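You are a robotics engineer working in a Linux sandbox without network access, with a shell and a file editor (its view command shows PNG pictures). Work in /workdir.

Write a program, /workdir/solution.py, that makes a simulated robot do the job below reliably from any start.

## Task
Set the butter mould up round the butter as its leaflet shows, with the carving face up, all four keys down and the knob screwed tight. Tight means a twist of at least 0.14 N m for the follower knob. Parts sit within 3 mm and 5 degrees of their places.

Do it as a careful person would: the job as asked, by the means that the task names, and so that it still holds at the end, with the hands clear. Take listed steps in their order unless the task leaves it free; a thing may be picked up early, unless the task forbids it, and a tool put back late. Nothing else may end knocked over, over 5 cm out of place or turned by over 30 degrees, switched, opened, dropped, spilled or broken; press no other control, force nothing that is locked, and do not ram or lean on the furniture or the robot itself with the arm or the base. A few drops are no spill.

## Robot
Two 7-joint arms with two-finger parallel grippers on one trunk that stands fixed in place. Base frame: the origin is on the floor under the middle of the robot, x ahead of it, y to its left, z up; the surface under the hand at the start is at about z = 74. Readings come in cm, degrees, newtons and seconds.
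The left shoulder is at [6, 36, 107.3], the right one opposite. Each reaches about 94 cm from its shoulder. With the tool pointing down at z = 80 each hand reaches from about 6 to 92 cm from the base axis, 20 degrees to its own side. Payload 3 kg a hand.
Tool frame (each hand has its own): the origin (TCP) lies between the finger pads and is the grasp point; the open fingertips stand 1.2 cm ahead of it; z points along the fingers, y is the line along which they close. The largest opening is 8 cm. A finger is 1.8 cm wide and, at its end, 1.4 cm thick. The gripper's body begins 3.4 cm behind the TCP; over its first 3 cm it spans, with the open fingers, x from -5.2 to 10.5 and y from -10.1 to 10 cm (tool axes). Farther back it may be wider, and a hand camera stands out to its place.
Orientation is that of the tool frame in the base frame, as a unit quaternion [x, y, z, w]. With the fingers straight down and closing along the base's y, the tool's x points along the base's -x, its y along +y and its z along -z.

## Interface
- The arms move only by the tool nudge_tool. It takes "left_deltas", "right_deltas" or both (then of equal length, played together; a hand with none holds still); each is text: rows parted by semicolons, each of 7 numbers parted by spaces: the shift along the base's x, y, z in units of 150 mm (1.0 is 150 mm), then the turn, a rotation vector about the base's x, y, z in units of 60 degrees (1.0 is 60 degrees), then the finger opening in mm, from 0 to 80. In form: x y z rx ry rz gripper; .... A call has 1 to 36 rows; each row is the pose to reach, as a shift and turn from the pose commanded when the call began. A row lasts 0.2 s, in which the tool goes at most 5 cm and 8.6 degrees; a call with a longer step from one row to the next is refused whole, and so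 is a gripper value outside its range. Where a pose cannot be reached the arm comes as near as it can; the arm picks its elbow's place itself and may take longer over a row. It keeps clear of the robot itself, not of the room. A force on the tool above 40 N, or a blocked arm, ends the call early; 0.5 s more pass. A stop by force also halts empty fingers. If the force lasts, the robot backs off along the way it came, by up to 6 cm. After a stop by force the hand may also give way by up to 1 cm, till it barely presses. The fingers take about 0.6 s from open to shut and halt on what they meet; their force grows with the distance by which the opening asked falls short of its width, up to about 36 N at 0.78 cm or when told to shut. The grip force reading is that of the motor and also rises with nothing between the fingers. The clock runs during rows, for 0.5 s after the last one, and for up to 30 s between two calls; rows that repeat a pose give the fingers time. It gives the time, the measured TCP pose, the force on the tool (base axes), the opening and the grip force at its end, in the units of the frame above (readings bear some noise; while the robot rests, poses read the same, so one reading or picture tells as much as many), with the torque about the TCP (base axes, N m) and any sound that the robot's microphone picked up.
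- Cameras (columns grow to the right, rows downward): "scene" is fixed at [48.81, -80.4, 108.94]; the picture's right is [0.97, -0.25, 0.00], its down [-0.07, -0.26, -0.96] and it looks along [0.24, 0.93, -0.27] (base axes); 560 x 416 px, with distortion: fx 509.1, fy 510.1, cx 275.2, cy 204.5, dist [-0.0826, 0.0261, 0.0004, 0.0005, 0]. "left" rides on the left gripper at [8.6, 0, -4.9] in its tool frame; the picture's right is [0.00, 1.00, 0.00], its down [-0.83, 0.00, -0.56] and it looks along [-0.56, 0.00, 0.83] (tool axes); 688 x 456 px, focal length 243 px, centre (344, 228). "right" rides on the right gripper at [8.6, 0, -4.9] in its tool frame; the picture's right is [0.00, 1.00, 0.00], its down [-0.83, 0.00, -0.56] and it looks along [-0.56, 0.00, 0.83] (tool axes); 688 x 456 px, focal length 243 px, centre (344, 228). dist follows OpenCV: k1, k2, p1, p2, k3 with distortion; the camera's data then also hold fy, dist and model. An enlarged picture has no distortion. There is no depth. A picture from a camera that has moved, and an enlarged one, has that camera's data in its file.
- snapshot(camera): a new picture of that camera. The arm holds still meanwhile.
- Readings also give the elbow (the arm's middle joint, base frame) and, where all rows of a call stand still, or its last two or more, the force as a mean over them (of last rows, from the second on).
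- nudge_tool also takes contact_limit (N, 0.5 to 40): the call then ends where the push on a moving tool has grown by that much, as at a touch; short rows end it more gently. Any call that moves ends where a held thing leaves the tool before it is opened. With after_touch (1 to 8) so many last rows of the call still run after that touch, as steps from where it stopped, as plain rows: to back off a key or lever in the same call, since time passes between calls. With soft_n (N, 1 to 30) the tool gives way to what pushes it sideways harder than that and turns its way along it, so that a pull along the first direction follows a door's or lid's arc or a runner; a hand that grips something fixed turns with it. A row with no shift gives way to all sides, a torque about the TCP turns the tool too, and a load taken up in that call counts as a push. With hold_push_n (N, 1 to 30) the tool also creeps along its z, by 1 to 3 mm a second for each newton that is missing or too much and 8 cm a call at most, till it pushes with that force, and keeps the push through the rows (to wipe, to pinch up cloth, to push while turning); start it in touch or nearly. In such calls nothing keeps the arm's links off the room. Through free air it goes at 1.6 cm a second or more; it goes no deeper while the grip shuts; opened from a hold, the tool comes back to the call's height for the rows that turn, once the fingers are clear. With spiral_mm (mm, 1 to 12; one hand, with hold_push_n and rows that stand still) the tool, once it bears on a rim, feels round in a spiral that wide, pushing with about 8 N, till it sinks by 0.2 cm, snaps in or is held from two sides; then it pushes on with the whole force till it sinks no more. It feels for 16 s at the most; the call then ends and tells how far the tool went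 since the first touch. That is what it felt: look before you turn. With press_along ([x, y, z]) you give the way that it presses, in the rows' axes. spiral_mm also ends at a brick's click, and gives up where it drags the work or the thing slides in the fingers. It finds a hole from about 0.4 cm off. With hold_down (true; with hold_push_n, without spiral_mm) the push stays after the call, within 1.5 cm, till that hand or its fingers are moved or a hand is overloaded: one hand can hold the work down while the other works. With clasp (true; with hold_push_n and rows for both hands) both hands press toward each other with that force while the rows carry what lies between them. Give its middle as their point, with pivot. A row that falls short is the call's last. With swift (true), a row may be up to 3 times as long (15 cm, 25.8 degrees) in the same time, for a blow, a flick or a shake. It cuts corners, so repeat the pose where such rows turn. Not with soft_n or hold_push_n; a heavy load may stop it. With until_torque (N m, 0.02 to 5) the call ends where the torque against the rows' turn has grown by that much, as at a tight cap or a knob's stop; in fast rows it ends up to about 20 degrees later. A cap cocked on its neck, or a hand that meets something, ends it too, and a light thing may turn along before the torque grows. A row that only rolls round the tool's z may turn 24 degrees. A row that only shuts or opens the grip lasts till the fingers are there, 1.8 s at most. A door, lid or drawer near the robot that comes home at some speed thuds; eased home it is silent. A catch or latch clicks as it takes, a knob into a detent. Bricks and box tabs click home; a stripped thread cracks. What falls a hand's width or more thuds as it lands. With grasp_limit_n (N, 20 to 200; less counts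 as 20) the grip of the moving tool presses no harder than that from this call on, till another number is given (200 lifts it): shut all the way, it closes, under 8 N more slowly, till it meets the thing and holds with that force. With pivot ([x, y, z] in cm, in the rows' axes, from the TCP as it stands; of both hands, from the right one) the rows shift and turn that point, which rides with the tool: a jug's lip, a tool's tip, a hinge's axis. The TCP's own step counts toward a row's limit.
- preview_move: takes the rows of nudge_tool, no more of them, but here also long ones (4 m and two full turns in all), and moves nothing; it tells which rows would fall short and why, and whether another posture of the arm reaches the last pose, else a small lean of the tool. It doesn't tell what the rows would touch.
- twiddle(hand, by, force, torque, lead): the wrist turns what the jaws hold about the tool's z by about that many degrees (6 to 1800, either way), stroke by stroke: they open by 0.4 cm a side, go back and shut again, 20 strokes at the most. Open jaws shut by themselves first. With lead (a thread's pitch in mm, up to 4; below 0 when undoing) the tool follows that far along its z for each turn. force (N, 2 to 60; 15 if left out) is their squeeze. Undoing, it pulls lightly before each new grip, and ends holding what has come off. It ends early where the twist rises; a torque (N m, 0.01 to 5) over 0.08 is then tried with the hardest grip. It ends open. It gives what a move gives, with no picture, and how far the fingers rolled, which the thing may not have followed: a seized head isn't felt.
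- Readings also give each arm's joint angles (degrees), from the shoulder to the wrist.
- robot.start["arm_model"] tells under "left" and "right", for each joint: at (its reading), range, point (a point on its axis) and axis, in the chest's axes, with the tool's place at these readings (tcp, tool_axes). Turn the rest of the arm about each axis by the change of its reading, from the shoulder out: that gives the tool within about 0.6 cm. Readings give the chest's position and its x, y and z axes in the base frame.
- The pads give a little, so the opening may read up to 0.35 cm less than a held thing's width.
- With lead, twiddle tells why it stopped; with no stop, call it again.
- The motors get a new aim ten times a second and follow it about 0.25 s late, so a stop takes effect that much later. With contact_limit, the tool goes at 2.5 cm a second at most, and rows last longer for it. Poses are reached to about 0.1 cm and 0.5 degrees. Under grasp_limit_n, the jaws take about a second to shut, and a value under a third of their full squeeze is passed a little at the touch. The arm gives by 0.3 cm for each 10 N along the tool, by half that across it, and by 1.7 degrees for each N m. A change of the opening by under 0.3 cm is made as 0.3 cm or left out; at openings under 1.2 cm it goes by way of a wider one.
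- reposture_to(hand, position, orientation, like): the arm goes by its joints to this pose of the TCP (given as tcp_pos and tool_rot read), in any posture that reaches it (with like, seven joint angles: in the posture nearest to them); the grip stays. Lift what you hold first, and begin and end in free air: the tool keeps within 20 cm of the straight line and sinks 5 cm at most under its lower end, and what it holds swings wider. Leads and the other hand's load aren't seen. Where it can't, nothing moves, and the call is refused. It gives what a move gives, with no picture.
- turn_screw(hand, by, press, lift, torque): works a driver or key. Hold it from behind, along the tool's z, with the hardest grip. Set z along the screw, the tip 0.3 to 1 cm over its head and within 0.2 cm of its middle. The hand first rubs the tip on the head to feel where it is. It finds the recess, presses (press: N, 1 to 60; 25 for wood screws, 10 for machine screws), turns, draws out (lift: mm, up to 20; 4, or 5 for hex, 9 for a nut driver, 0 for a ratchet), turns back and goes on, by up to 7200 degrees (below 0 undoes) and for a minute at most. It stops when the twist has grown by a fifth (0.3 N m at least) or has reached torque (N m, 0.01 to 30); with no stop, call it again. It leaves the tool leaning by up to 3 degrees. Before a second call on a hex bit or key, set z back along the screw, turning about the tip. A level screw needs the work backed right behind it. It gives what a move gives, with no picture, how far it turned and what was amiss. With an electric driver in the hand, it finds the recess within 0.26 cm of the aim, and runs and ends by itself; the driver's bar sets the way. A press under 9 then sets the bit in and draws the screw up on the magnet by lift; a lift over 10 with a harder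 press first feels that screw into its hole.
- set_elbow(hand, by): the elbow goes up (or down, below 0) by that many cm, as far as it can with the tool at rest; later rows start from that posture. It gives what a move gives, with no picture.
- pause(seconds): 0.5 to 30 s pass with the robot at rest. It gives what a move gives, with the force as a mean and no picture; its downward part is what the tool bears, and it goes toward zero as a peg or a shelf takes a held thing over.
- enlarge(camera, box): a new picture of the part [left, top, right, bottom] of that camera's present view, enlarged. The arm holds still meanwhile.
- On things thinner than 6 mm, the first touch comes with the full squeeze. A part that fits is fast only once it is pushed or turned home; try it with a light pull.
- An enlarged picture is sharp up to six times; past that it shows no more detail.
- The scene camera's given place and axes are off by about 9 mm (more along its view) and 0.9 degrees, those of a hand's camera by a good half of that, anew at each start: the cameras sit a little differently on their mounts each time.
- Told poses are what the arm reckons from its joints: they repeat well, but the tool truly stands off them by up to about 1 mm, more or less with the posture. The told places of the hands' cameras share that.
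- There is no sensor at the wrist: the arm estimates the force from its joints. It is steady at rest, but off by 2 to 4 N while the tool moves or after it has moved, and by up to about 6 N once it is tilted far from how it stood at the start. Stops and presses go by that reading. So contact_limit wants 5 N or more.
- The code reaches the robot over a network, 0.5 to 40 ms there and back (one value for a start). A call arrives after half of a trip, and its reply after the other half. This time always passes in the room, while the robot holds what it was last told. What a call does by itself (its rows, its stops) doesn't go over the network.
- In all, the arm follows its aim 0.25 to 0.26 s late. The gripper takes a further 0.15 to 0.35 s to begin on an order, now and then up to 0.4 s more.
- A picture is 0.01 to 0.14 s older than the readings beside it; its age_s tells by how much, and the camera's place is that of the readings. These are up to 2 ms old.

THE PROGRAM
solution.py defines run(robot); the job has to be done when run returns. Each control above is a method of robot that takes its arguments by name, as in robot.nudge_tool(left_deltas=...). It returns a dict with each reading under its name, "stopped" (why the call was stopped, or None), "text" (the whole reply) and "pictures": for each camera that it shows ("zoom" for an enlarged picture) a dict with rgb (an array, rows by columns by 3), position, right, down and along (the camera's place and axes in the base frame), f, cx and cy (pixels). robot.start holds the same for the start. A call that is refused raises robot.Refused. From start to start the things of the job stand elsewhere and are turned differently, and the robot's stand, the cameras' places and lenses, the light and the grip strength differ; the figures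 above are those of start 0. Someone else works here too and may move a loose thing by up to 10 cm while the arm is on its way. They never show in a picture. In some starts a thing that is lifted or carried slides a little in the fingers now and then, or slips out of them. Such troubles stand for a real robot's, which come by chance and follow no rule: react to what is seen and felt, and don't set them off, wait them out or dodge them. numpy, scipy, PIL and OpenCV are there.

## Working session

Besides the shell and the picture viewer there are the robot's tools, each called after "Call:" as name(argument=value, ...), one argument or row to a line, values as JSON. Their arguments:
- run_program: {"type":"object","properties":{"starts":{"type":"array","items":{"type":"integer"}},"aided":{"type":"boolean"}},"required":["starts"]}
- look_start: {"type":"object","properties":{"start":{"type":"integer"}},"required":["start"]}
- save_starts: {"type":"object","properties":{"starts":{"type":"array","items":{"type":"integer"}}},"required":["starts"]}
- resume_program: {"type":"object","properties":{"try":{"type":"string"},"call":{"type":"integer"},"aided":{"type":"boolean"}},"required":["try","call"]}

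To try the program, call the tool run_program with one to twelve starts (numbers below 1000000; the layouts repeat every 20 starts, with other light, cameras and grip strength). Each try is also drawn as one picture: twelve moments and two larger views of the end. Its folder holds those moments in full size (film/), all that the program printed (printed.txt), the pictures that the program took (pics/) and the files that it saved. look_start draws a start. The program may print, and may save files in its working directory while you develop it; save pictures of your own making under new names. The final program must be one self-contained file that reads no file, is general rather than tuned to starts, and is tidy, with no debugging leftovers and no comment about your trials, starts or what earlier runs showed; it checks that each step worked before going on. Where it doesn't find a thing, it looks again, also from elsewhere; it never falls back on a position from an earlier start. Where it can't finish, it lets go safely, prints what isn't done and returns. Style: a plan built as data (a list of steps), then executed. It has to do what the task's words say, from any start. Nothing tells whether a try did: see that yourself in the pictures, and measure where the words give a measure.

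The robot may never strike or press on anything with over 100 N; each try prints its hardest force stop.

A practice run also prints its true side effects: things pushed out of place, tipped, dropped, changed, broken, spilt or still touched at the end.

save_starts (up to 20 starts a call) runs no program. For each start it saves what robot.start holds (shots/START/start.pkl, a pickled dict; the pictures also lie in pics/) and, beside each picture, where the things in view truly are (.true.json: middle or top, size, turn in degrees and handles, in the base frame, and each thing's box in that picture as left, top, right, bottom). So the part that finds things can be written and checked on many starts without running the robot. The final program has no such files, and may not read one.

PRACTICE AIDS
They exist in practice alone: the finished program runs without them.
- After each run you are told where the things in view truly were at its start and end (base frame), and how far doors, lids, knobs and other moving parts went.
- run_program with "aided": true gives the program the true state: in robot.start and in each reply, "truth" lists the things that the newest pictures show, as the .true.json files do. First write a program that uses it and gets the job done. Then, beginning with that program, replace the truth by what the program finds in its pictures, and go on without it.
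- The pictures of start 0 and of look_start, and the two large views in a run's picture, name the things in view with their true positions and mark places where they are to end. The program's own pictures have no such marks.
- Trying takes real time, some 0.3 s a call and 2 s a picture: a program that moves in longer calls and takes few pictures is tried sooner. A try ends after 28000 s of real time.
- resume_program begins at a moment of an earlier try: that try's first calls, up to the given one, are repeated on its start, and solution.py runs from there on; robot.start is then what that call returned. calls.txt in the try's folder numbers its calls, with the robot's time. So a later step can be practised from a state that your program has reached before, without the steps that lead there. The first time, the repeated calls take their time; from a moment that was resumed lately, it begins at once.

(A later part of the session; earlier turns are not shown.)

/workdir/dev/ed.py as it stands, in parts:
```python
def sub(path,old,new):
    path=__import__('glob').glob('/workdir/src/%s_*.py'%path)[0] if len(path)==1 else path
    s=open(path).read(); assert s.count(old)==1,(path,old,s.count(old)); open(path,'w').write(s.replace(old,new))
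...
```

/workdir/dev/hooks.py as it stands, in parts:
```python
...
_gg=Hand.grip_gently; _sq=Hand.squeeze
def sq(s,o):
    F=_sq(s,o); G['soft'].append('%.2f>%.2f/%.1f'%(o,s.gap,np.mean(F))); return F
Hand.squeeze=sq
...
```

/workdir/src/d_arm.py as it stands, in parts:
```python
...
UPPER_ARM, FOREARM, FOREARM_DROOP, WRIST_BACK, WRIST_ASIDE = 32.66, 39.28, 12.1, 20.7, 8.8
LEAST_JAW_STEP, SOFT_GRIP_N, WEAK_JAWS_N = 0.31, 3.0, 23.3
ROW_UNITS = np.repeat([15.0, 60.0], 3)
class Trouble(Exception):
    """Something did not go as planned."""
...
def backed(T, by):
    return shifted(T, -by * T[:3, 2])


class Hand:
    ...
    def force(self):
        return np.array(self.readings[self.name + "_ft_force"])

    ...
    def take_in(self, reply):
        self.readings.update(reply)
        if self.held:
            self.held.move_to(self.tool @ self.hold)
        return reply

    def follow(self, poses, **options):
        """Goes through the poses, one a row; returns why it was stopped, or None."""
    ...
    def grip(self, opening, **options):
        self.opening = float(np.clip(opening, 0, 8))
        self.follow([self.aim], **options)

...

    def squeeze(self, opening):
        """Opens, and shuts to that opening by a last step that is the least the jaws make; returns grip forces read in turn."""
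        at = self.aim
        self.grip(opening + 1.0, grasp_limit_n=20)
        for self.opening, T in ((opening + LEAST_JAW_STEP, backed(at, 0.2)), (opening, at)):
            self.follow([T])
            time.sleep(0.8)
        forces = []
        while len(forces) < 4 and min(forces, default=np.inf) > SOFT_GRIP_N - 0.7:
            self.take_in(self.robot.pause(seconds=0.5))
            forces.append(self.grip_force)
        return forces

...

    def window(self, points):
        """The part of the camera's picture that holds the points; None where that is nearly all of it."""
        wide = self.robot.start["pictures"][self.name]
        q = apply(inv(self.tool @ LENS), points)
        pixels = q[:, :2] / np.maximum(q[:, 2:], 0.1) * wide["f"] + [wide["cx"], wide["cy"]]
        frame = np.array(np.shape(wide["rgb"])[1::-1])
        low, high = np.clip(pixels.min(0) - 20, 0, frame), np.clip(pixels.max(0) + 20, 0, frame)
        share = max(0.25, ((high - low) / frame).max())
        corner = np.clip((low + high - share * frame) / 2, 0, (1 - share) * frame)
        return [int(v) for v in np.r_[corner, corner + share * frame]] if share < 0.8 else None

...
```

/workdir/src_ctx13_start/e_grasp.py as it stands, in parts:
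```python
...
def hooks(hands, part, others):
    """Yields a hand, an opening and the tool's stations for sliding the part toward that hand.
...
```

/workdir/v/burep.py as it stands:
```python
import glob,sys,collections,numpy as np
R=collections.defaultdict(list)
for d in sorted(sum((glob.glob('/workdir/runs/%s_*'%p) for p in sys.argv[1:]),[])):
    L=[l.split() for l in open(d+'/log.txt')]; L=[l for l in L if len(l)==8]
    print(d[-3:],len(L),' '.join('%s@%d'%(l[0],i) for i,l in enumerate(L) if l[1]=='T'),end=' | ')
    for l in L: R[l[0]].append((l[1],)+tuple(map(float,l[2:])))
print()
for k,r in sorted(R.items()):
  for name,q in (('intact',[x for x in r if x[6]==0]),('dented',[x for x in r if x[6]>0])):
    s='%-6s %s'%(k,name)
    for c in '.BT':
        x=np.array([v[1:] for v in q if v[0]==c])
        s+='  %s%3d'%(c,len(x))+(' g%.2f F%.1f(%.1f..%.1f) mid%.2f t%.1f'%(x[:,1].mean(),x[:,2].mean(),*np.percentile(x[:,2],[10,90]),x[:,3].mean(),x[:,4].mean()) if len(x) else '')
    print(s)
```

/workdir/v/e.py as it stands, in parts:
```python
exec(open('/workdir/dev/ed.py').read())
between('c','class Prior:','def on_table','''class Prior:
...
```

Call:
run_program(
  starts=[188,203,206,204,202,178,170,187],
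  aided=true,
)

```text
start 188: the program ran to its end; ended at 500 s after 331 calls; force stops 0; side effects: bm butter broken; picture: runs/078_start188/film.png
truly, at the start (base frame, cm): mould sole middle [67.6, -1.6, 75.4], turned -87.0 degrees; mould end middle [60.6, 35.1, 78.5], turned -92.0 degrees; mould side middle [72.2, 25.6, 78.0], turned -92.0 degrees; mould end middle [60.4, 29.1, 78.5], turned -92.0 degrees; mould side middle [77.7, 25.4, 78.0], turned -92.0 degrees; mould key middle [65.6, 22.4, 77.2], turned -92.0 degrees; mould key middle [65.3, 16.4, 77.2], turned -92.0 degrees; mould key middle [60.6, 22.6, 77.2], turned -92.0 degrees; mould key middle [60.3, 16.6, 77.2], turned -92.0 degrees; carved print plate middle [67.7, -35.9, 75.8], turned 80.0 degrees; butter block middle [78.8, -28.6, 77.4], turned 94.0 degrees; mould follower middle [52.2, -30.2, 76.8], turned -115.0 degrees; follower knob middle [45.8, 24.6, 75.6], turned -160.0 degrees; mould parts board middle [67.1, -28.3, 74.6], turned -85.0 degrees; mould rack middle [65.7, 25.9, 74.9], turned -92.0 degrees; striped shirt middle [67.2, 54.6, 77.0], its own corners (two of the hem, then the upper outer ends) [[68.3, 51.4, 74.9], [69.0, 54.0, 74.1], [75.8, 60.4, 74.1], [57.2, 51.9, 74.2]], the middle of its top edge [65.5, 58.9, 74.2], 21% lying open
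truly, at the end (base frame, cm): mould sole middle [67.6, -1.6, 75.4], turned -87.0 degrees; mould end middle [60.6, 35.1, 78.5], turned -92.0 degrees; mould side middle [72.2, 25.6, 78.0], turned -92.0 degrees; mould end middle [60.4, 29.1, 78.5], turned -92.0 degrees; mould side middle [77.7, 25.4, 78.0], turned -92.0 degrees; mould key middle [65.6, 22.4, 77.2], turned -92.0 degrees; mould key middle [65.3, 16.4, 77.2], turned -92.0 degrees; mould key middle [60.6, 22.6, 77.2], turned -92.0 degrees; mould key middle [60.3, 16.6, 77.2], turned -92.0 degrees; carved print plate middle [67.7, -35.8, 75.8], turned 80.0 degrees; butter block middle [78.9, -28.6, 77.4], turned 94.0 degrees; mould follower middle [52.0, -30.2, 76.7], turned -115.0 degrees; follower knob middle [45.8, 24.6, 75.6], turned -160.0 degrees; mould parts board middle [67.1, -28.3, 74.6], turned -85.0 degrees; mould leaflet middle [97.1, 0.6, 87.3], turned -91.0 degrees; striped shirt middle [67.2, 54.6, 77.0], its own corners (two of the hem, then the upper outer ends) [[68.3, 51.4, 74.9], [69.0, 54.0, 74.1], [75.8, 60.4, 74.1], [57.2, 51.9, 74.2]], the middle of its top edge [65.5, 58.9, 74.2], 21% lying open

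start 203: the program ran to its end; ended at 415 s after 273 calls; force stops 0; side effects: bm butter broken; picture: runs/078_start203/film.png
truly, at the start (base frame, cm): mould sole middle [64.2, -6.3, 75.4], turned 147.0 degrees; mould end middle [62.4, 33.7, 78.5], turned -93.0 degrees; mould side middle [73.9, 24.1, 78.0], turned -93.0 degrees; mould end middle [62.1, 27.7, 78.5], turned -93.0 degrees; mould side middle [79.4, 23.8, 78.0], turned -93.0 degrees; mould key middle [67.3, 20.9, 77.2], turned -93.0 degrees; mould key middle [66.9, 15.0, 77.2], turned -93.0 degrees; mould key middle [62.3, 21.2, 77.2], turned -93.0 degrees; mould key middle [62.0, 15.2, 77.2], turned -93.0 degrees; carved print plate middle [66.0, -32.1, 75.8], turned -91.0 degrees; butter block middle [78.3, -40.2, 77.4], turned -90.0 degrees; mould follower middle [47.5, -34.8, 76.4], turned 168.0 degrees; follower knob middle [44.9, 16.3, 75.7], turned 127.0 degrees; mould parts board middle [66.0, -32.1, 74.6], turned -91.0 degrees; mould rack middle [67.5, 24.4, 74.9], turned -93.0 degrees; striped shirt middle [67.1, 49.6, 77.0], its own corners (two of the hem, then the upper outer ends) [[68.3, 46.4, 74.9], [69.0, 49.0, 74.1], [75.8, 55.4, 74.1], [57.2, 46.9, 74.2]], the middle of its top edge [65.5, 54.0, 74.2], 21% lying open
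truly, at the end (base frame, cm): mould sole middle [64.2, -6.3, 75.4], turned 147.0 degrees; mould end middle [62.4, 33.7, 78.5], turned -93.0 degrees; mould side middle [73.9, 24.1, 78.0], turned -93.0 degrees; mould end middle [62.1, 27.7, 78.5], turned -93.0 degrees; mould side middle [79.4, 23.8, 78.0], turned -93.0 degrees; mould key middle [67.3, 20.9, 77.2], turned -93.0 degrees; mould key middle [66.9, 15.0, 77.2], turned -93.0 degrees; mould key middle [62.3, 21.2, 77.2], turned -93.0 degrees; mould key middle [62.0, 15.2, 77.2], turned -93.0 degrees; carved print plate middle [65.9, -32.1, 75.8], turned -91.0 degrees; butter block middle [78.3, -40.0, 77.4], turned -90.0 degrees; mould follower middle [47.4, -34.7, 76.4], turned 168.0 degrees; follower knob middle [44.9, 16.3, 75.7], turned 127.0 degrees; mould parts board middle [65.9, -32.1, 74.6], turned -91.0 degrees; striped shirt middle [67.1, 49.6, 77.0], its own corners (two of the hem, then the upper outer ends) [[68.3, 46.4, 74.9], [69.0, 49.0, 74.1], [75.8, 55.4, 74.1], [57.2, 46.9, 74.2]], the middle of its top edge [65.5, 54.0, 74.2], 21% lying open; mould leaflet middle [94.5, -6.2, 87.3], turned -91.0 degrees

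start 206: the program ran to its end; ended at 325 s after 216 calls; force stops 0; side effects: bm butter broken; picture: runs/078_start206/film.png
truly, at the start (base frame, cm): mould sole middle [70.0, 4.6, 75.4], turned -85.0 degrees; mould end middle [60.3, 42.1, 78.5], turned -87.0 degrees; mould side middle [72.8, 33.8, 78.0], turned -87.0 degrees; mould end middle [60.6, 36.1, 78.5], turned -87.0 degrees; mould side middle [78.3, 34.1, 78.0], turned -87.0 degrees; mould key middle [66.5, 29.9, 77.2], turned -87.0 degrees; mould key middle [66.8, 23.9, 77.2], turned -87.0 degrees; mould key middle [61.5, 29.7, 77.2], turned -87.0 degrees; mould key middle [61.8, 23.7, 77.2], turned -87.0 degrees; carved print plate middle [65.7, -20.9, 75.8], turned -93.0 degrees; butter block middle [82.7, -27.5, 76.7], turned 88.0 degrees; mould follower middle [47.9, -19.3, 76.4], turned -60.0 degrees; follower knob middle [46.7, 30.7, 75.7], turned -29.0 degrees; mould rack middle [66.3, 33.4, 74.9], turned -87.0 degrees; striped shirt middle [67.2, 59.6, 77.0], its own corners (two of the hem, then the upper outer ends) [[68.3, 56.4, 74.9], [69.0, 59.0, 74.1], [75.8, 65.4, 74.1], [57.2, 56.9, 74.2]], the middle of its top edge [65.5, 63.9, 74.2], 21% lying open; mould parts board middle [65.7, -20.9, 74.6], turned -93.0 degrees
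truly, at the end (base frame, cm): mould sole middle [70.0, 4.6, 75.4], turned -85.0 degrees; mould end middle [60.3, 42.1, 78.5], turned -87.0 degrees; mould side middle [72.8, 33.8, 78.0], turned -87.0 degrees; mould end middle [60.6, 36.1, 78.5], turned -87.0 degrees; mould side middle [78.3, 34.1, 78.0], turned -87.0 degrees; mould key middle [66.5, 29.9, 77.2], turned -87.0 degrees; mould key middle [66.8, 23.9, 77.2], turned -87.0 degrees; mould key middle [61.5, 29.7, 77.2], turned -87.0 degrees; mould key middle [61.8, 23.7, 77.2], turned -87.0 degrees; carved print plate middle [65.6, -20.9, 75.8], turned -93.0 degrees; butter block middle [82.8, -27.5, 76.1], turned 88.0 degrees; mould follower middle [47.8, -19.3, 76.4], turned -60.0 degrees; follower knob middle [46.7, 30.7, 75.7], turned -29.0 degrees; mould parts board middle [65.6, -20.9, 74.6], turned -93.0 degrees; mould rack middle [66.3, 33.4, 74.9], turned -87.0 degrees; striped shirt middle [67.2, 59.6, 77.0], its own corners (two of the hem, then the upper outer ends) [[68.3, 56.4, 74.9], [69.0, 59.0, 74.1], [75.8, 65.4, 74.1], [57.2, 56.9, 74.2]], the middle of its top edge [65.5, 63.9, 74.2], 21% lying open

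start 204: the program ran to its end; ended at 538 s after 359 calls; force stops 0; side effects: bm butter broken; picture: runs/078_start204/film.png
truly, at the start (base frame, cm): mould sole middle [69.1, -0.3, 75.4], turned -86.0 degrees; mould end middle [62.7, 38.7, 78.5], turned -99.0 degrees; mould side middle [73.2, 28.0, 78.0], turned -99.0 degrees; mould end middle [61.8, 32.8, 78.5], turned -99.0 degrees; mould side middle [78.6, 27.1, 78.0], turned -99.0 degrees; mould key middle [66.2, 25.5, 77.2], turned -99.0 degrees; mould key middle [65.3, 19.6, 77.2], turned -99.0 degrees; mould key middle [61.3, 26.3, 77.2], turned -99.0 degrees; mould key middle [60.4, 20.3, 77.2], turned -99.0 degrees; carved print plate middle [67.7, -22.3, 75.8], turned 93.0 degrees; butter block middle [78.1, -30.5, 77.4], turned 77.0 degrees; mould follower middle [54.5, -31.3, 76.8], turned -122.0 degrees; follower knob middle [49.5, 34.3, 75.7], turned -153.0 degrees; mould rack middle [66.8, 28.9, 74.9], turned -99.0 degrees; mould parts board middle [66.4, -25.5, 74.6], turned -88.0 degrees; striped shirt middle [67.2, 54.6, 77.0], its own corners (two of the hem, then the upper outer ends) [[68.3, 51.4, 74.9], [69.0, 54.0, 74.1], [75.8, 60.4, 74.1], [57.2, 51.9, 74.2]], the middle of its top edge [65.5, 58.9, 74.2], 21% lying open
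truly, at the end (base frame, cm): mould sole middle [69.1, -0.3, 75.4], turned -86.0 degrees; mould end middle [62.7, 38.7, 78.5], turned -99.0 degrees; mould side middle [73.2, 28.0, 78.0], turned -99.0 degrees; mould end middle [61.8, 32.8, 78.5], turned -99.0 degrees; mould side middle [78.6, 27.1, 78.0], turned -99.0 degrees; mould key middle [66.2, 25.5, 77.2], turned -99.0 degrees; mould key middle [65.3, 19.6, 77.2], turned -99.0 degrees; mould key middle [61.3, 26.3, 77.2], turned -99.0 degrees; mould key middle [60.4, 20.3, 77.2], turned -99.0 degrees; carved print plate middle [67.7, -22.3, 75.8], turned 93.0 degrees; butter block middle [78.1, -30.5, 77.4], turned 77.0 degrees; mould follower middle [54.6, -31.3, 76.8], turned -122.0 degrees; follower knob middle [49.5, 34.3, 75.7], turned -153.0 degrees; mould parts board middle [66.5, -25.5, 74.6], turned -88.0 degrees; striped shirt middle [67.2, 54.6, 77.0], its own corners (two of the hem, then the upper outer ends) [[68.3, 51.4, 74.9], [69.0, 54.0, 74.1], [75.8, 60.4, 74.1], [57.2, 51.9, 74.2]], the middle of its top edge [65.5, 58.9, 74.2], 21% lying open; mould leaflet middle [96.6, -0.7, 87.3], turned -88.0 degrees

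start 202: the program crashed; ended at 3 s after 3 calls; force stops 0; side effects: none; picture: runs/078_start202/film.png
truly, at the start (base frame, cm): mould sole middle [74.1, -0.3, 75.4], turned -100.0 degrees; mould end middle [66.6, 37.2, 78.5], turned -92.0 degrees; mould side middle [78.3, 27.8, 78.0], turned -92.0 degrees; mould end middle [66.4, 31.2, 78.5], turned -92.0 degrees; mould side middle [83.8, 27.6, 78.0], turned -92.0 degrees; mould key middle [71.7, 24.5, 77.2], turned -92.0 degrees; mould key middle [71.5, 18.5, 77.2], turned -92.0 degrees; mould key middle [66.7, 24.7, 77.2], turned -92.0 degrees; mould key middle [66.5, 18.7, 77.2], turned -92.0 degrees; carved print plate middle [69.1, -35.7, 75.8], turned -27.0 degrees; butter block middle [87.9, -25.2, 76.8], turned 91.0 degrees; mould follower middle [52.5, -29.9, 76.4], turned -11.0 degrees; follower knob middle [59.7, 19.0, 77.6], turned -74.0 degrees; mould parts board middle [71.4, -27.5, 74.6], turned -89.0 degrees; mould rack middle [71.8, 28.0, 74.9], turned -92.0 degrees; striped shirt middle [72.2, 54.6, 77.0], its own corners (two of the hem, then the upper outer ends) [[73.3, 51.4, 74.9], [74.0, 54.0, 74.1], [80.8, 60.4, 74.1], [62.2, 51.9, 74.2]], the middle of its top edge [70.5, 58.9, 74.2], 21% lying open
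truly, at the end (base frame, cm): mould sole middle [74.1, -0.3, 75.4], turned -100.0 degrees; mould end middle [66.6, 37.2, 78.5], turned -92.0 degrees; mould side middle [78.3, 27.8, 78.0], turned -92.0 degrees; mould end middle [66.4, 31.2, 78.5], turned -92.0 degrees; mould side middle [83.8, 27.6, 78.0], turned -92.0 degrees; mould key middle [71.7, 24.5, 77.2], turned -92.0 degrees; mould key middle [71.5, 18.5, 77.2], turned -92.0 degrees; mould key middle [66.7, 24.7, 77.2], turned -92.0 degrees; mould key middle [66.5, 18.7, 77.2], turned -92.0 degrees; carved print plate middle [69.1, -35.7, 75.8], turned -27.0 degrees; butter block middle [87.9, -25.2, 76.8], turned 91.0 degrees; mould follower middle [52.5, -29.9, 76.4], turned -11.0 degrees; follower knob middle [59.7, 19.0, 77.6], turned -74.0 degrees; mould parts board middle [71.4, -27.5, 74.6], turned -89.0 degrees; striped shirt middle [72.2, 54.6, 77.0], its own corners (two of the hem, then the upper outer ends) [[73.3, 51.4, 74.9], [74.0, 54.0, 74.1], [80.8, 60.4, 74.1], [62.2, 51.9, 74.2]], the middle of its top edge [70.5, 58.9, 74.2], 21% lying open; mould rack middle [71.8, 28.0, 74.9], turned -92.0 degrees
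Traceback (most recent call last):
  File "solution.py", line 2009, in run
    hand,grasp=next(picks([hand],part,bodies(job.besides(part)),list(grasps('butter',True)),lambda h,g:not g.roll))
               ~~~~^^^^^^^^^^^^^^^^^^^^^^^^^^^^^^^^^^^^^^^^^^^^^^^^^^^^^^^^^^^^^^^^^^^^^^^^^^^^^^^^^^^^^^^^^^^^^^^^
StopIteration

start 178: the program ran to its end; ended at 433 s after 285 calls; force stops 0; side effects: bm butter broken; picture: runs/078_start178/film.png
truly, at the start (base frame, cm): mould sole middle [67.7, 0.5, 75.4], turned -169.0 degrees; mould end middle [61.8, 36.2, 78.5], turned -91.0 degrees; mould side middle [73.7, 27.0, 78.0], turned -91.0 degrees; mould end middle [61.7, 30.2, 78.5], turned -91.0 degrees; mould side middle [79.2, 26.9, 78.0], turned -91.0 degrees; mould key middle [67.1, 23.6, 77.2], turned -91.0 degrees; mould key middle [67.0, 17.6, 77.2], turned -91.0 degrees; mould key middle [62.1, 23.7, 77.2], turned -91.0 degrees; mould key middle [62.0, 17.7, 77.2], turned -91.0 degrees; carved print plate middle [66.9, -25.2, 75.8], turned -91.0 degrees; butter block middle [75.7, -32.8, 77.4], turned 97.0 degrees; mould follower middle [48.3, -23.5, 76.4], turned -166.0 degrees; follower knob middle [55.1, 24.1, 77.6], turned -173.0 degrees; mould parts board middle [66.9, -25.2, 74.6], turned -91.0 degrees; mould rack middle [67.2, 27.1, 74.9], turned -91.0 degrees; striped shirt middle [67.2, 54.6, 77.0], its own corners (two of the hem, then the upper outer ends) [[68.3, 51.4, 74.9], [69.0, 54.0, 74.1], [75.8, 60.4, 74.1], [57.2, 51.9, 74.2]], the middle of its top edge [65.5, 58.9, 74.2], 21% lying open
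truly, at the end (base frame, cm): mould sole middle [67.7, 0.5, 75.4], turned -169.0 degrees; mould end middle [61.8, 36.2, 78.5], turned -91.0 degrees; mould side middle [73.7, 27.0, 78.0], turned -91.0 degrees; mould end middle [61.7, 30.2, 78.5], turned -91.0 degrees; mould side middle [79.2, 26.9, 78.0], turned -91.0 degrees; mould key middle [67.1, 23.6, 77.2], turned -91.0 degrees; mould key middle [67.0, 17.6, 77.2], turned -91.0 degrees; mould key middle [62.1, 23.7, 77.2], turned -91.0 degrees; mould key middle [62.0, 17.7, 77.2], turned -91.0 degrees; carved print plate middle [66.9, -25.2, 75.8], turned -91.0 degrees; butter block middle [75.7, -32.7, 77.4], turned 97.0 degrees; mould follower middle [48.3, -23.5, 76.4], turned -166.0 degrees; follower knob middle [55.1, 24.1, 77.6], turned -173.0 degrees; mould parts board middle [66.9, -25.2, 74.6], turned -91.0 degrees; striped shirt middle [67.2, 54.6, 77.0], its own corners (two of the hem, then the upper outer ends) [[68.3, 51.4, 74.9], [69.0, 54.0, 74.1], [75.8, 60.4, 74.1], [57.2, 51.9, 74.2]], the middle of its top edge [65.5, 58.9, 74.2], 21% lying open; mould rack middle [67.2, 27.1, 74.9], turned -91.0 degrees

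start 170: the program ran to its end; ended at 796 s after 523 calls; force stops 0; side effects: bm butter broken; picture: runs/078_start170/film.png
truly, at the start (base frame, cm): mould sole middle [76.6, 10.1, 75.4], turned -99.0 degrees; mould end middle [68.6, 49.0, 78.5], turned -97.0 degrees; mould side middle [79.3, 38.5, 78.0], turned -97.0 degrees; mould end middle [67.8, 43.0, 78.5], turned -97.0 degrees; mould side middle [84.8, 37.8, 78.0], turned -97.0 degrees; mould key middle [72.4, 35.9, 77.2], turned -97.0 degrees; mould key middle [71.7, 29.9, 77.2], turned -97.0 degrees; mould key middle [67.5, 36.5, 77.2], turned -97.0 degrees; mould key middle [66.7, 30.6, 77.2], turned -97.0 degrees; carved print plate middle [67.7, -21.7, 75.8], turned 98.0 degrees; butter block middle [85.8, -17.8, 77.4], turned -179.0 degrees; mould follower middle [54.5, -13.5, 76.4], turned -60.0 degrees; follower knob middle [60.1, 32.3, 77.6], turned -148.0 degrees; mould parts board middle [72.1, -17.2, 74.6], turned -88.0 degrees; mould rack middle [72.9, 39.3, 74.9], turned -97.0 degrees
truly, at the end (base frame, cm): mould sole middle [76.6, 10.1, 75.4], turned -99.0 degrees; mould end middle [68.6, 49.0, 78.5], turned -97.0 degrees; mould side middle [79.3, 38.5, 78.0], turned -97.0 degrees; mould end middle [67.8, 43.0, 78.5], turned -97.0 degrees; mould side middle [84.8, 37.8, 78.0], turned -97.0 degrees; mould key middle [72.4, 35.9, 77.2], turned -97.0 degrees; mould key middle [71.7, 29.9, 77.2], turned -97.0 degrees; mould key middle [67.5, 36.5, 77.2], turned -97.0 degrees; mould key middle [66.7, 30.6, 77.2], turned -97.0 degrees; carved print plate middle [67.7, -21.7, 75.8], turned 98.0 degrees; butter block middle [85.6, -17.9, 77.4], turned -179.0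 degrees; mould follower middle [54.4, -13.5, 76.4], turned -61.0 degrees; follower knob middle [60.1, 32.3, 77.6], turned -148.0 degrees; mould parts board middle [72.2, -17.1, 74.6], turned -88.0 degrees; mould leaflet middle [102.9, 12.3, 87.3], turned -89.0 degrees; mould rack middle [72.9, 39.3, 74.9], turned -97.0 degrees

start 187: the program ran to its end; ended at 244 s after 168 calls; force stops 0; side effects: bm butter broken; picture: runs/078_start187/film.png
truly, at the start (base frame, cm): mould sole middle [79.4, -5.7, 75.4], turned -13.0 degrees; mould end middle [70.2, 30.7, 78.5], turned -89.0 degrees; mould side middle [82.2, 21.8, 78.0], turned -89.0 degrees; mould end middle [70.2, 24.7, 78.5], turned -89.0 degrees; mould side middle [87.7, 21.8, 78.0], turned -89.0 degrees; mould key middle [75.8, 18.2, 77.2], turned -89.0 degrees; mould key middle [75.8, 12.2, 77.2], turned -89.0 degrees; mould key middle [70.8, 18.2, 77.2], turned -89.0 degrees; mould key middle [70.8, 12.2, 77.2], turned -89.0 degrees; carved print plate middle [75.0, -33.8, 75.8], turned -83.0 degrees; butter block middle [86.8, -34.4, 77.4], turned 119.0 degrees; mould follower middle [58.8, -30.3, 76.5], turned 41.0 degrees; follower knob middle [62.9, 17.1, 77.6], turned 86.0 degrees; mould rack middle [75.7, 21.7, 74.9], turned -89.0 degrees; mould parts board middle [75.9, -31.1, 74.6], turned -89.0 degrees; striped shirt middle [77.2, 49.6, 77.0], its own corners (two of the hem, then the upper outer ends) [[78.3, 46.4, 74.9], [79.0, 49.0, 74.1], [85.8, 55.4, 74.1], [67.2, 46.8, 74.2]], the middle of its top edge [75.5, 53.9, 74.2], 21% lying open
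truly, at the end (base frame, cm): mould sole middle [79.4, -5.7, 75.4], turned -13.0 degrees; mould end middle [70.2, 30.7, 78.5], turned -89.0 degrees; mould side middle [82.2, 21.8, 78.0], turned -89.0 degrees; mould end middle [70.2, 24.7, 78.5], turned -89.0 degrees; mould side middle [87.7, 21.8, 78.0], turned -89.0 degrees; mould key middle [75.8, 18.2, 77.2], turned -89.0 degrees; mould key middle [75.8, 12.2, 77.2], turned -89.0 degrees; mould key middle [70.8, 18.2, 77.2], turned -89.0 degrees; mould key middle [70.8, 12.2, 77.2], turned -89.0 degrees; carved print plate middle [75.0, -33.8, 75.8], turned -83.0 degrees; butter block middle [86.8, -34.4, 77.4], turned 119.0 degrees; mould follower middle [58.8, -30.3, 76.5], turned 42.0 degrees; follower knob middle [62.9, 17.1, 77.6], turned 86.0 degrees; mould parts board middle [75.9, -31.1, 74.6], turned -89.0 degrees; mould leaflet middle [107.7, -5.7, 87.3], turned -95.0 degrees; striped shirt middle [77.2, 49.6, 77.0], its own corners (two of the hem, then the upper outer ends) [[78.3, 46.4, 74.9], [79.0, 49.0, 74.1], [85.8, 55.4, 74.1], [67.2, 46.8, 74.2]], the middle of its top edge [75.5, 53.9, 74.2], 21% lying open
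```

```bash
cd /workdir && python3 v/burep.py 078; for s in 188 203 206 204 178 170 187; do echo $s; awk '$8==0{printf "%s%s(%s) ",$1,$2,$5}' runs/078_start$s/log.txt | tail -c 400; echo; done
```

```text
170 77 d30@56 t30@71 d30@76 | 178 32 t30@1 d30@25 t25@31 | 187 7 t30@0 d25@1 t25@6 | 188 40 t25@1 d25@14 d25@39 | 202 0  | 203 38 d30@15 d25@25 t25@37 | 204 54 d30@7 d25@26 d25@53 | 206 20 t25@4 t30@8 t30@19 | 
d25    intact  . 21 g-0.21 F4.1(3.0..5.8) mid-0.18 t2.8  B  0  T  0
d25    dented  . 36 g-0.20 F3.9(2.7..5.2) mid-0.19 t2.8  B  4 g-0.31 F6.6(5.7..7.8) mid-0.22 t2.7  T  6 g-0.23 F0.1(0.0..0.2) mid-0.26 t2.9
d30    intact  . 20 g-0.23 F4.6(3.6..6.1) mid-0.22 t2.7  B  0  T  3 g-0.37 F7.5(2.0..11.8) mid-0.22 t2.7
d30    dented  . 41 g-0.22 F4.3(3.1..6.1) mid-0.22 t2.8  B  0  T  2 g-0.30 F0.1(0.1..0.1) mid-0.29 t2.7
t25    intact  . 22 g-0.21 F4.0(3.5..4.4) mid-0.21 t2.0  B  0  T  2 g-0.26 F0.1(0.1..0.1) mid-0.52 t2.0
t25    dented  . 39 g-0.20 F3.8(2.9..4.5) mid-0.20 t2.0  B  2 g-0.32 F5.3(4.9..5.6) mid-0.32 t2.0  T  3 g-0.24 F0.3(0.1..0.5) mid-0.38 t2.4
t30    intact  . 21 g-0.24 F4.8(4.2..5.8) mid-0.24 t2.0  B  0  T  2 g-0.33 F0.0(0.0..0.0) mid-0.56 t2.3
t30    dented  . 41 g-0.22 F4.8(3.5..6.4) mid-0.22 t2.0  B  0  T  3 g-0.27 F0.1(0.1..0.1) mid-0.58 t2.2
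188
d30.(3.95) t25T(0.05) 
203
d25.(3.95) t25.(5.70) t30.(5.05) d30.(6.10) d30.(5.85) t25.(4.15) d25.(4.00) t30.(3.75) t30.(5.85) d30.(6.30) d25.(3.30) t25.(4.20) t25.(4.50) t30.(6.10) d25.(3.30) d30T(10.00) 
206
t30.(6.25) d30.(6.10) d25.(5.00) t25.(4.10) t25T(0.05) 
204
t25.(4.40) d25.(4.15) d30.(4.20) t30.(5.10) t30.(4.40) t25.(3.70) d25.(3.25) d30T(12.30) 
178
t25.(2.60) t30T(0.05) 
170
05) t30.(4.75) d30.(5.05) d25.(3.05) d25.(3.00) d30.(3.60) t25.(3.75) t30.(4.60) t25.(4.10) d25.(5.75) t30.(4.45) d30.(4.50) t30.(4.30) d30.(4.30) d25.(4.30) t25.(4.00) d25.(5.00) d30.(6.15) t25.(3.50) t30.(4.75) d30.(5.20) t30.(4.35) t25.(3.95) d25.(5.35) t25.(3.75) d30.(4.15) t30.(4.15) d25.(6.30) t25.(3.95) d30.(3.60) d25.(4.80) t30.(4.35) d30.(4.15) t25.(3.25) t30.(4.60) d25.(2.65) d30T(0.05) 
187
t30T(0.00) 
```

```bash
cd /workdir && cp -r src src_ctx14_start && python3 - <<'E'
exec(open('/workdir/dev/ed.py').read())
sub('d',"LEAST_JAW_STEP, SOFT_GRIP_N, WEAK_JAWS_N = 0.31, 3.0, 23.3","LEAST_JAW_STEP, SOFT_GRIP_N, WEAK_JAWS_N, STRONG_JAWS_N = 0.31, 3.0, 23.3, 34.7")
s=open('src/d_arm.py').read()
a=s.index("    def squeeze(self, opening):"); b=s.index("    def window(self, points):")
s=s[:a]+'''    def squeeze(self, opening, last_step=LEAST_JAW_STEP):
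        """Opens, and shuts to that opening by a last step of that size; returns grip forces read in turn."""
        at = self.aim
        self.grip(opening + max(1.0, last_step), grasp_limit_n=20)
        for self.opening, T in ((opening + last_step, backed(at, 0.2)), (opening, at)):
            self.follow([T])
            time.sleep(0.8)
        forces = []
        while len(forces) < 4 and min(forces, default=np.inf) > SOFT_GRIP_N - 0.7:
            self.take_in(self.robot.pause(seconds=0.5))
            forces.append(self.grip_force)
        return forces

    def grip_gently(self, width, strength):
        """Shuts on something soft again and again, each time further, until it holds.

        Jaws that are stopped short of the opening asked may answer with most of their force. Middling ones go on by
        a hair at a time once they touch. Weak ones hold only with a deep squeeze, and strong ones do the least harm
        when they shut seldom and in one slow sweep, so both begin deep.
        """
        if strength < WEAK_JAWS_N:
            depth, last_step, tries, enough = 0.22, LEAST_JAW_STEP, 10, SOFT_GRIP_N
        elif strength < STRONG_JAWS_N:
            depth, last_step, tries, enough = -0.06, LEAST_JAW_STEP, 120, min(SOFT_GRIP_N, 0.12 * strength)
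        else:
            depth, last_step, tries, enough = 0.25, 1.5, 12, SOFT_GRIP_N
            self.squeeze(width + 0.08)
        for _ in range(tries):
            forces = self.squeeze(width - depth, last_step)
            if len(forces) == 4 and np.mean(forces) > enough and np.ptp(forces) < 2.5 and depth > 0.03:
                return
            if strength < WEAK_JAWS_N:
                depth = (depth + 0.52) / 2
            elif strength < STRONG_JAWS_N:
                depth = min(0.52, depth + (0.003 if forces[-1] > 0.7 else 0.02))
            else:
                depth = min(0.7, depth + (0.02 if forces[-1] > 1.5 else 0.12))
        raise Trouble("the fingers get no hold")

'''+s[b:]
open('src/d_arm.py','w').write(s)
h=open('dev/hooks.py').read()
h=h.replace("def sq(s,o):\n    F=_sq(s,o);","def sq(s,o,*a):\n    F=_sq(s,o,*a);")
open('dev/hooks.py','w').write(h)
E
dev/mk.sh a-h dev/hooks.py; cat dev/rep.sh; cat dev/final.py | head -30
```

```text
2152 solution.py
#!/bin/bash
# usage: dev/rep.sh RUNPREFIX [maxlines]
cd /workdir; python3 dev/final.py $1 2>/dev/null
for d in runs/$1*; do echo "== $d"; grep '!!\|closings\|> relocate\|> put_down\|> draw_nearer\|> pass_on\|Error' $d/log.txt | sed 's/; the commanded.*//; s/^ *//; s/ call [0-9]* t.*//' | cut -c1-130 | head -${2:-8}; done
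# usage: final.py RUNPREFIX : true offsets (mm) of the parts from their places, from the last truth of aided runs
exec(open('/workdir/dev/vt.py').read())
import os
def offsets(truth):
    th=true_things(truth); s=[t for t in th if t.kind=='sole'][0]; ends=[t for t in th if t.kind=='end']
    out=[]
    for k,Ps in PLACES.items():
        for P in Ps:
            c=[(apply(inv(s.T),t.p)-P[:3,3],t) for t in th if t.kind==k]
            if c:
                d,t=min(c,key=lambda q:size(q[0])); a=(yaw_of(t.T)-yaw_of(s.T)+90)%180-90
                out.append('%s(%s)%s%s'%(k[:3],','.join('%.0f'%(10*x+0.001) for x in d).replace('-0','0'),'' if k=='knob' or abs(a)<1.5 else 'y%.0f'%a,'t%d'%t.tilt if t.tilt else '') if size(d)<1.5 else k[:3]+'-')
    return ' '.join(out)
if __name__=='__main__':
  for d in sorted(glob.glob('/workdir/runs/%s*'%sys.argv[1])):
    last={}
    with open(d+'/log.pkl','rb') as f:
        while True:
            try: l=pickle.load(f)
            except Exception: break
            if l['truth'] and any(x['name']=='mould sole' for x in l['truth']): last=l['truth']
    print(os.path.basename(d),offsets(last) if last else '')
```

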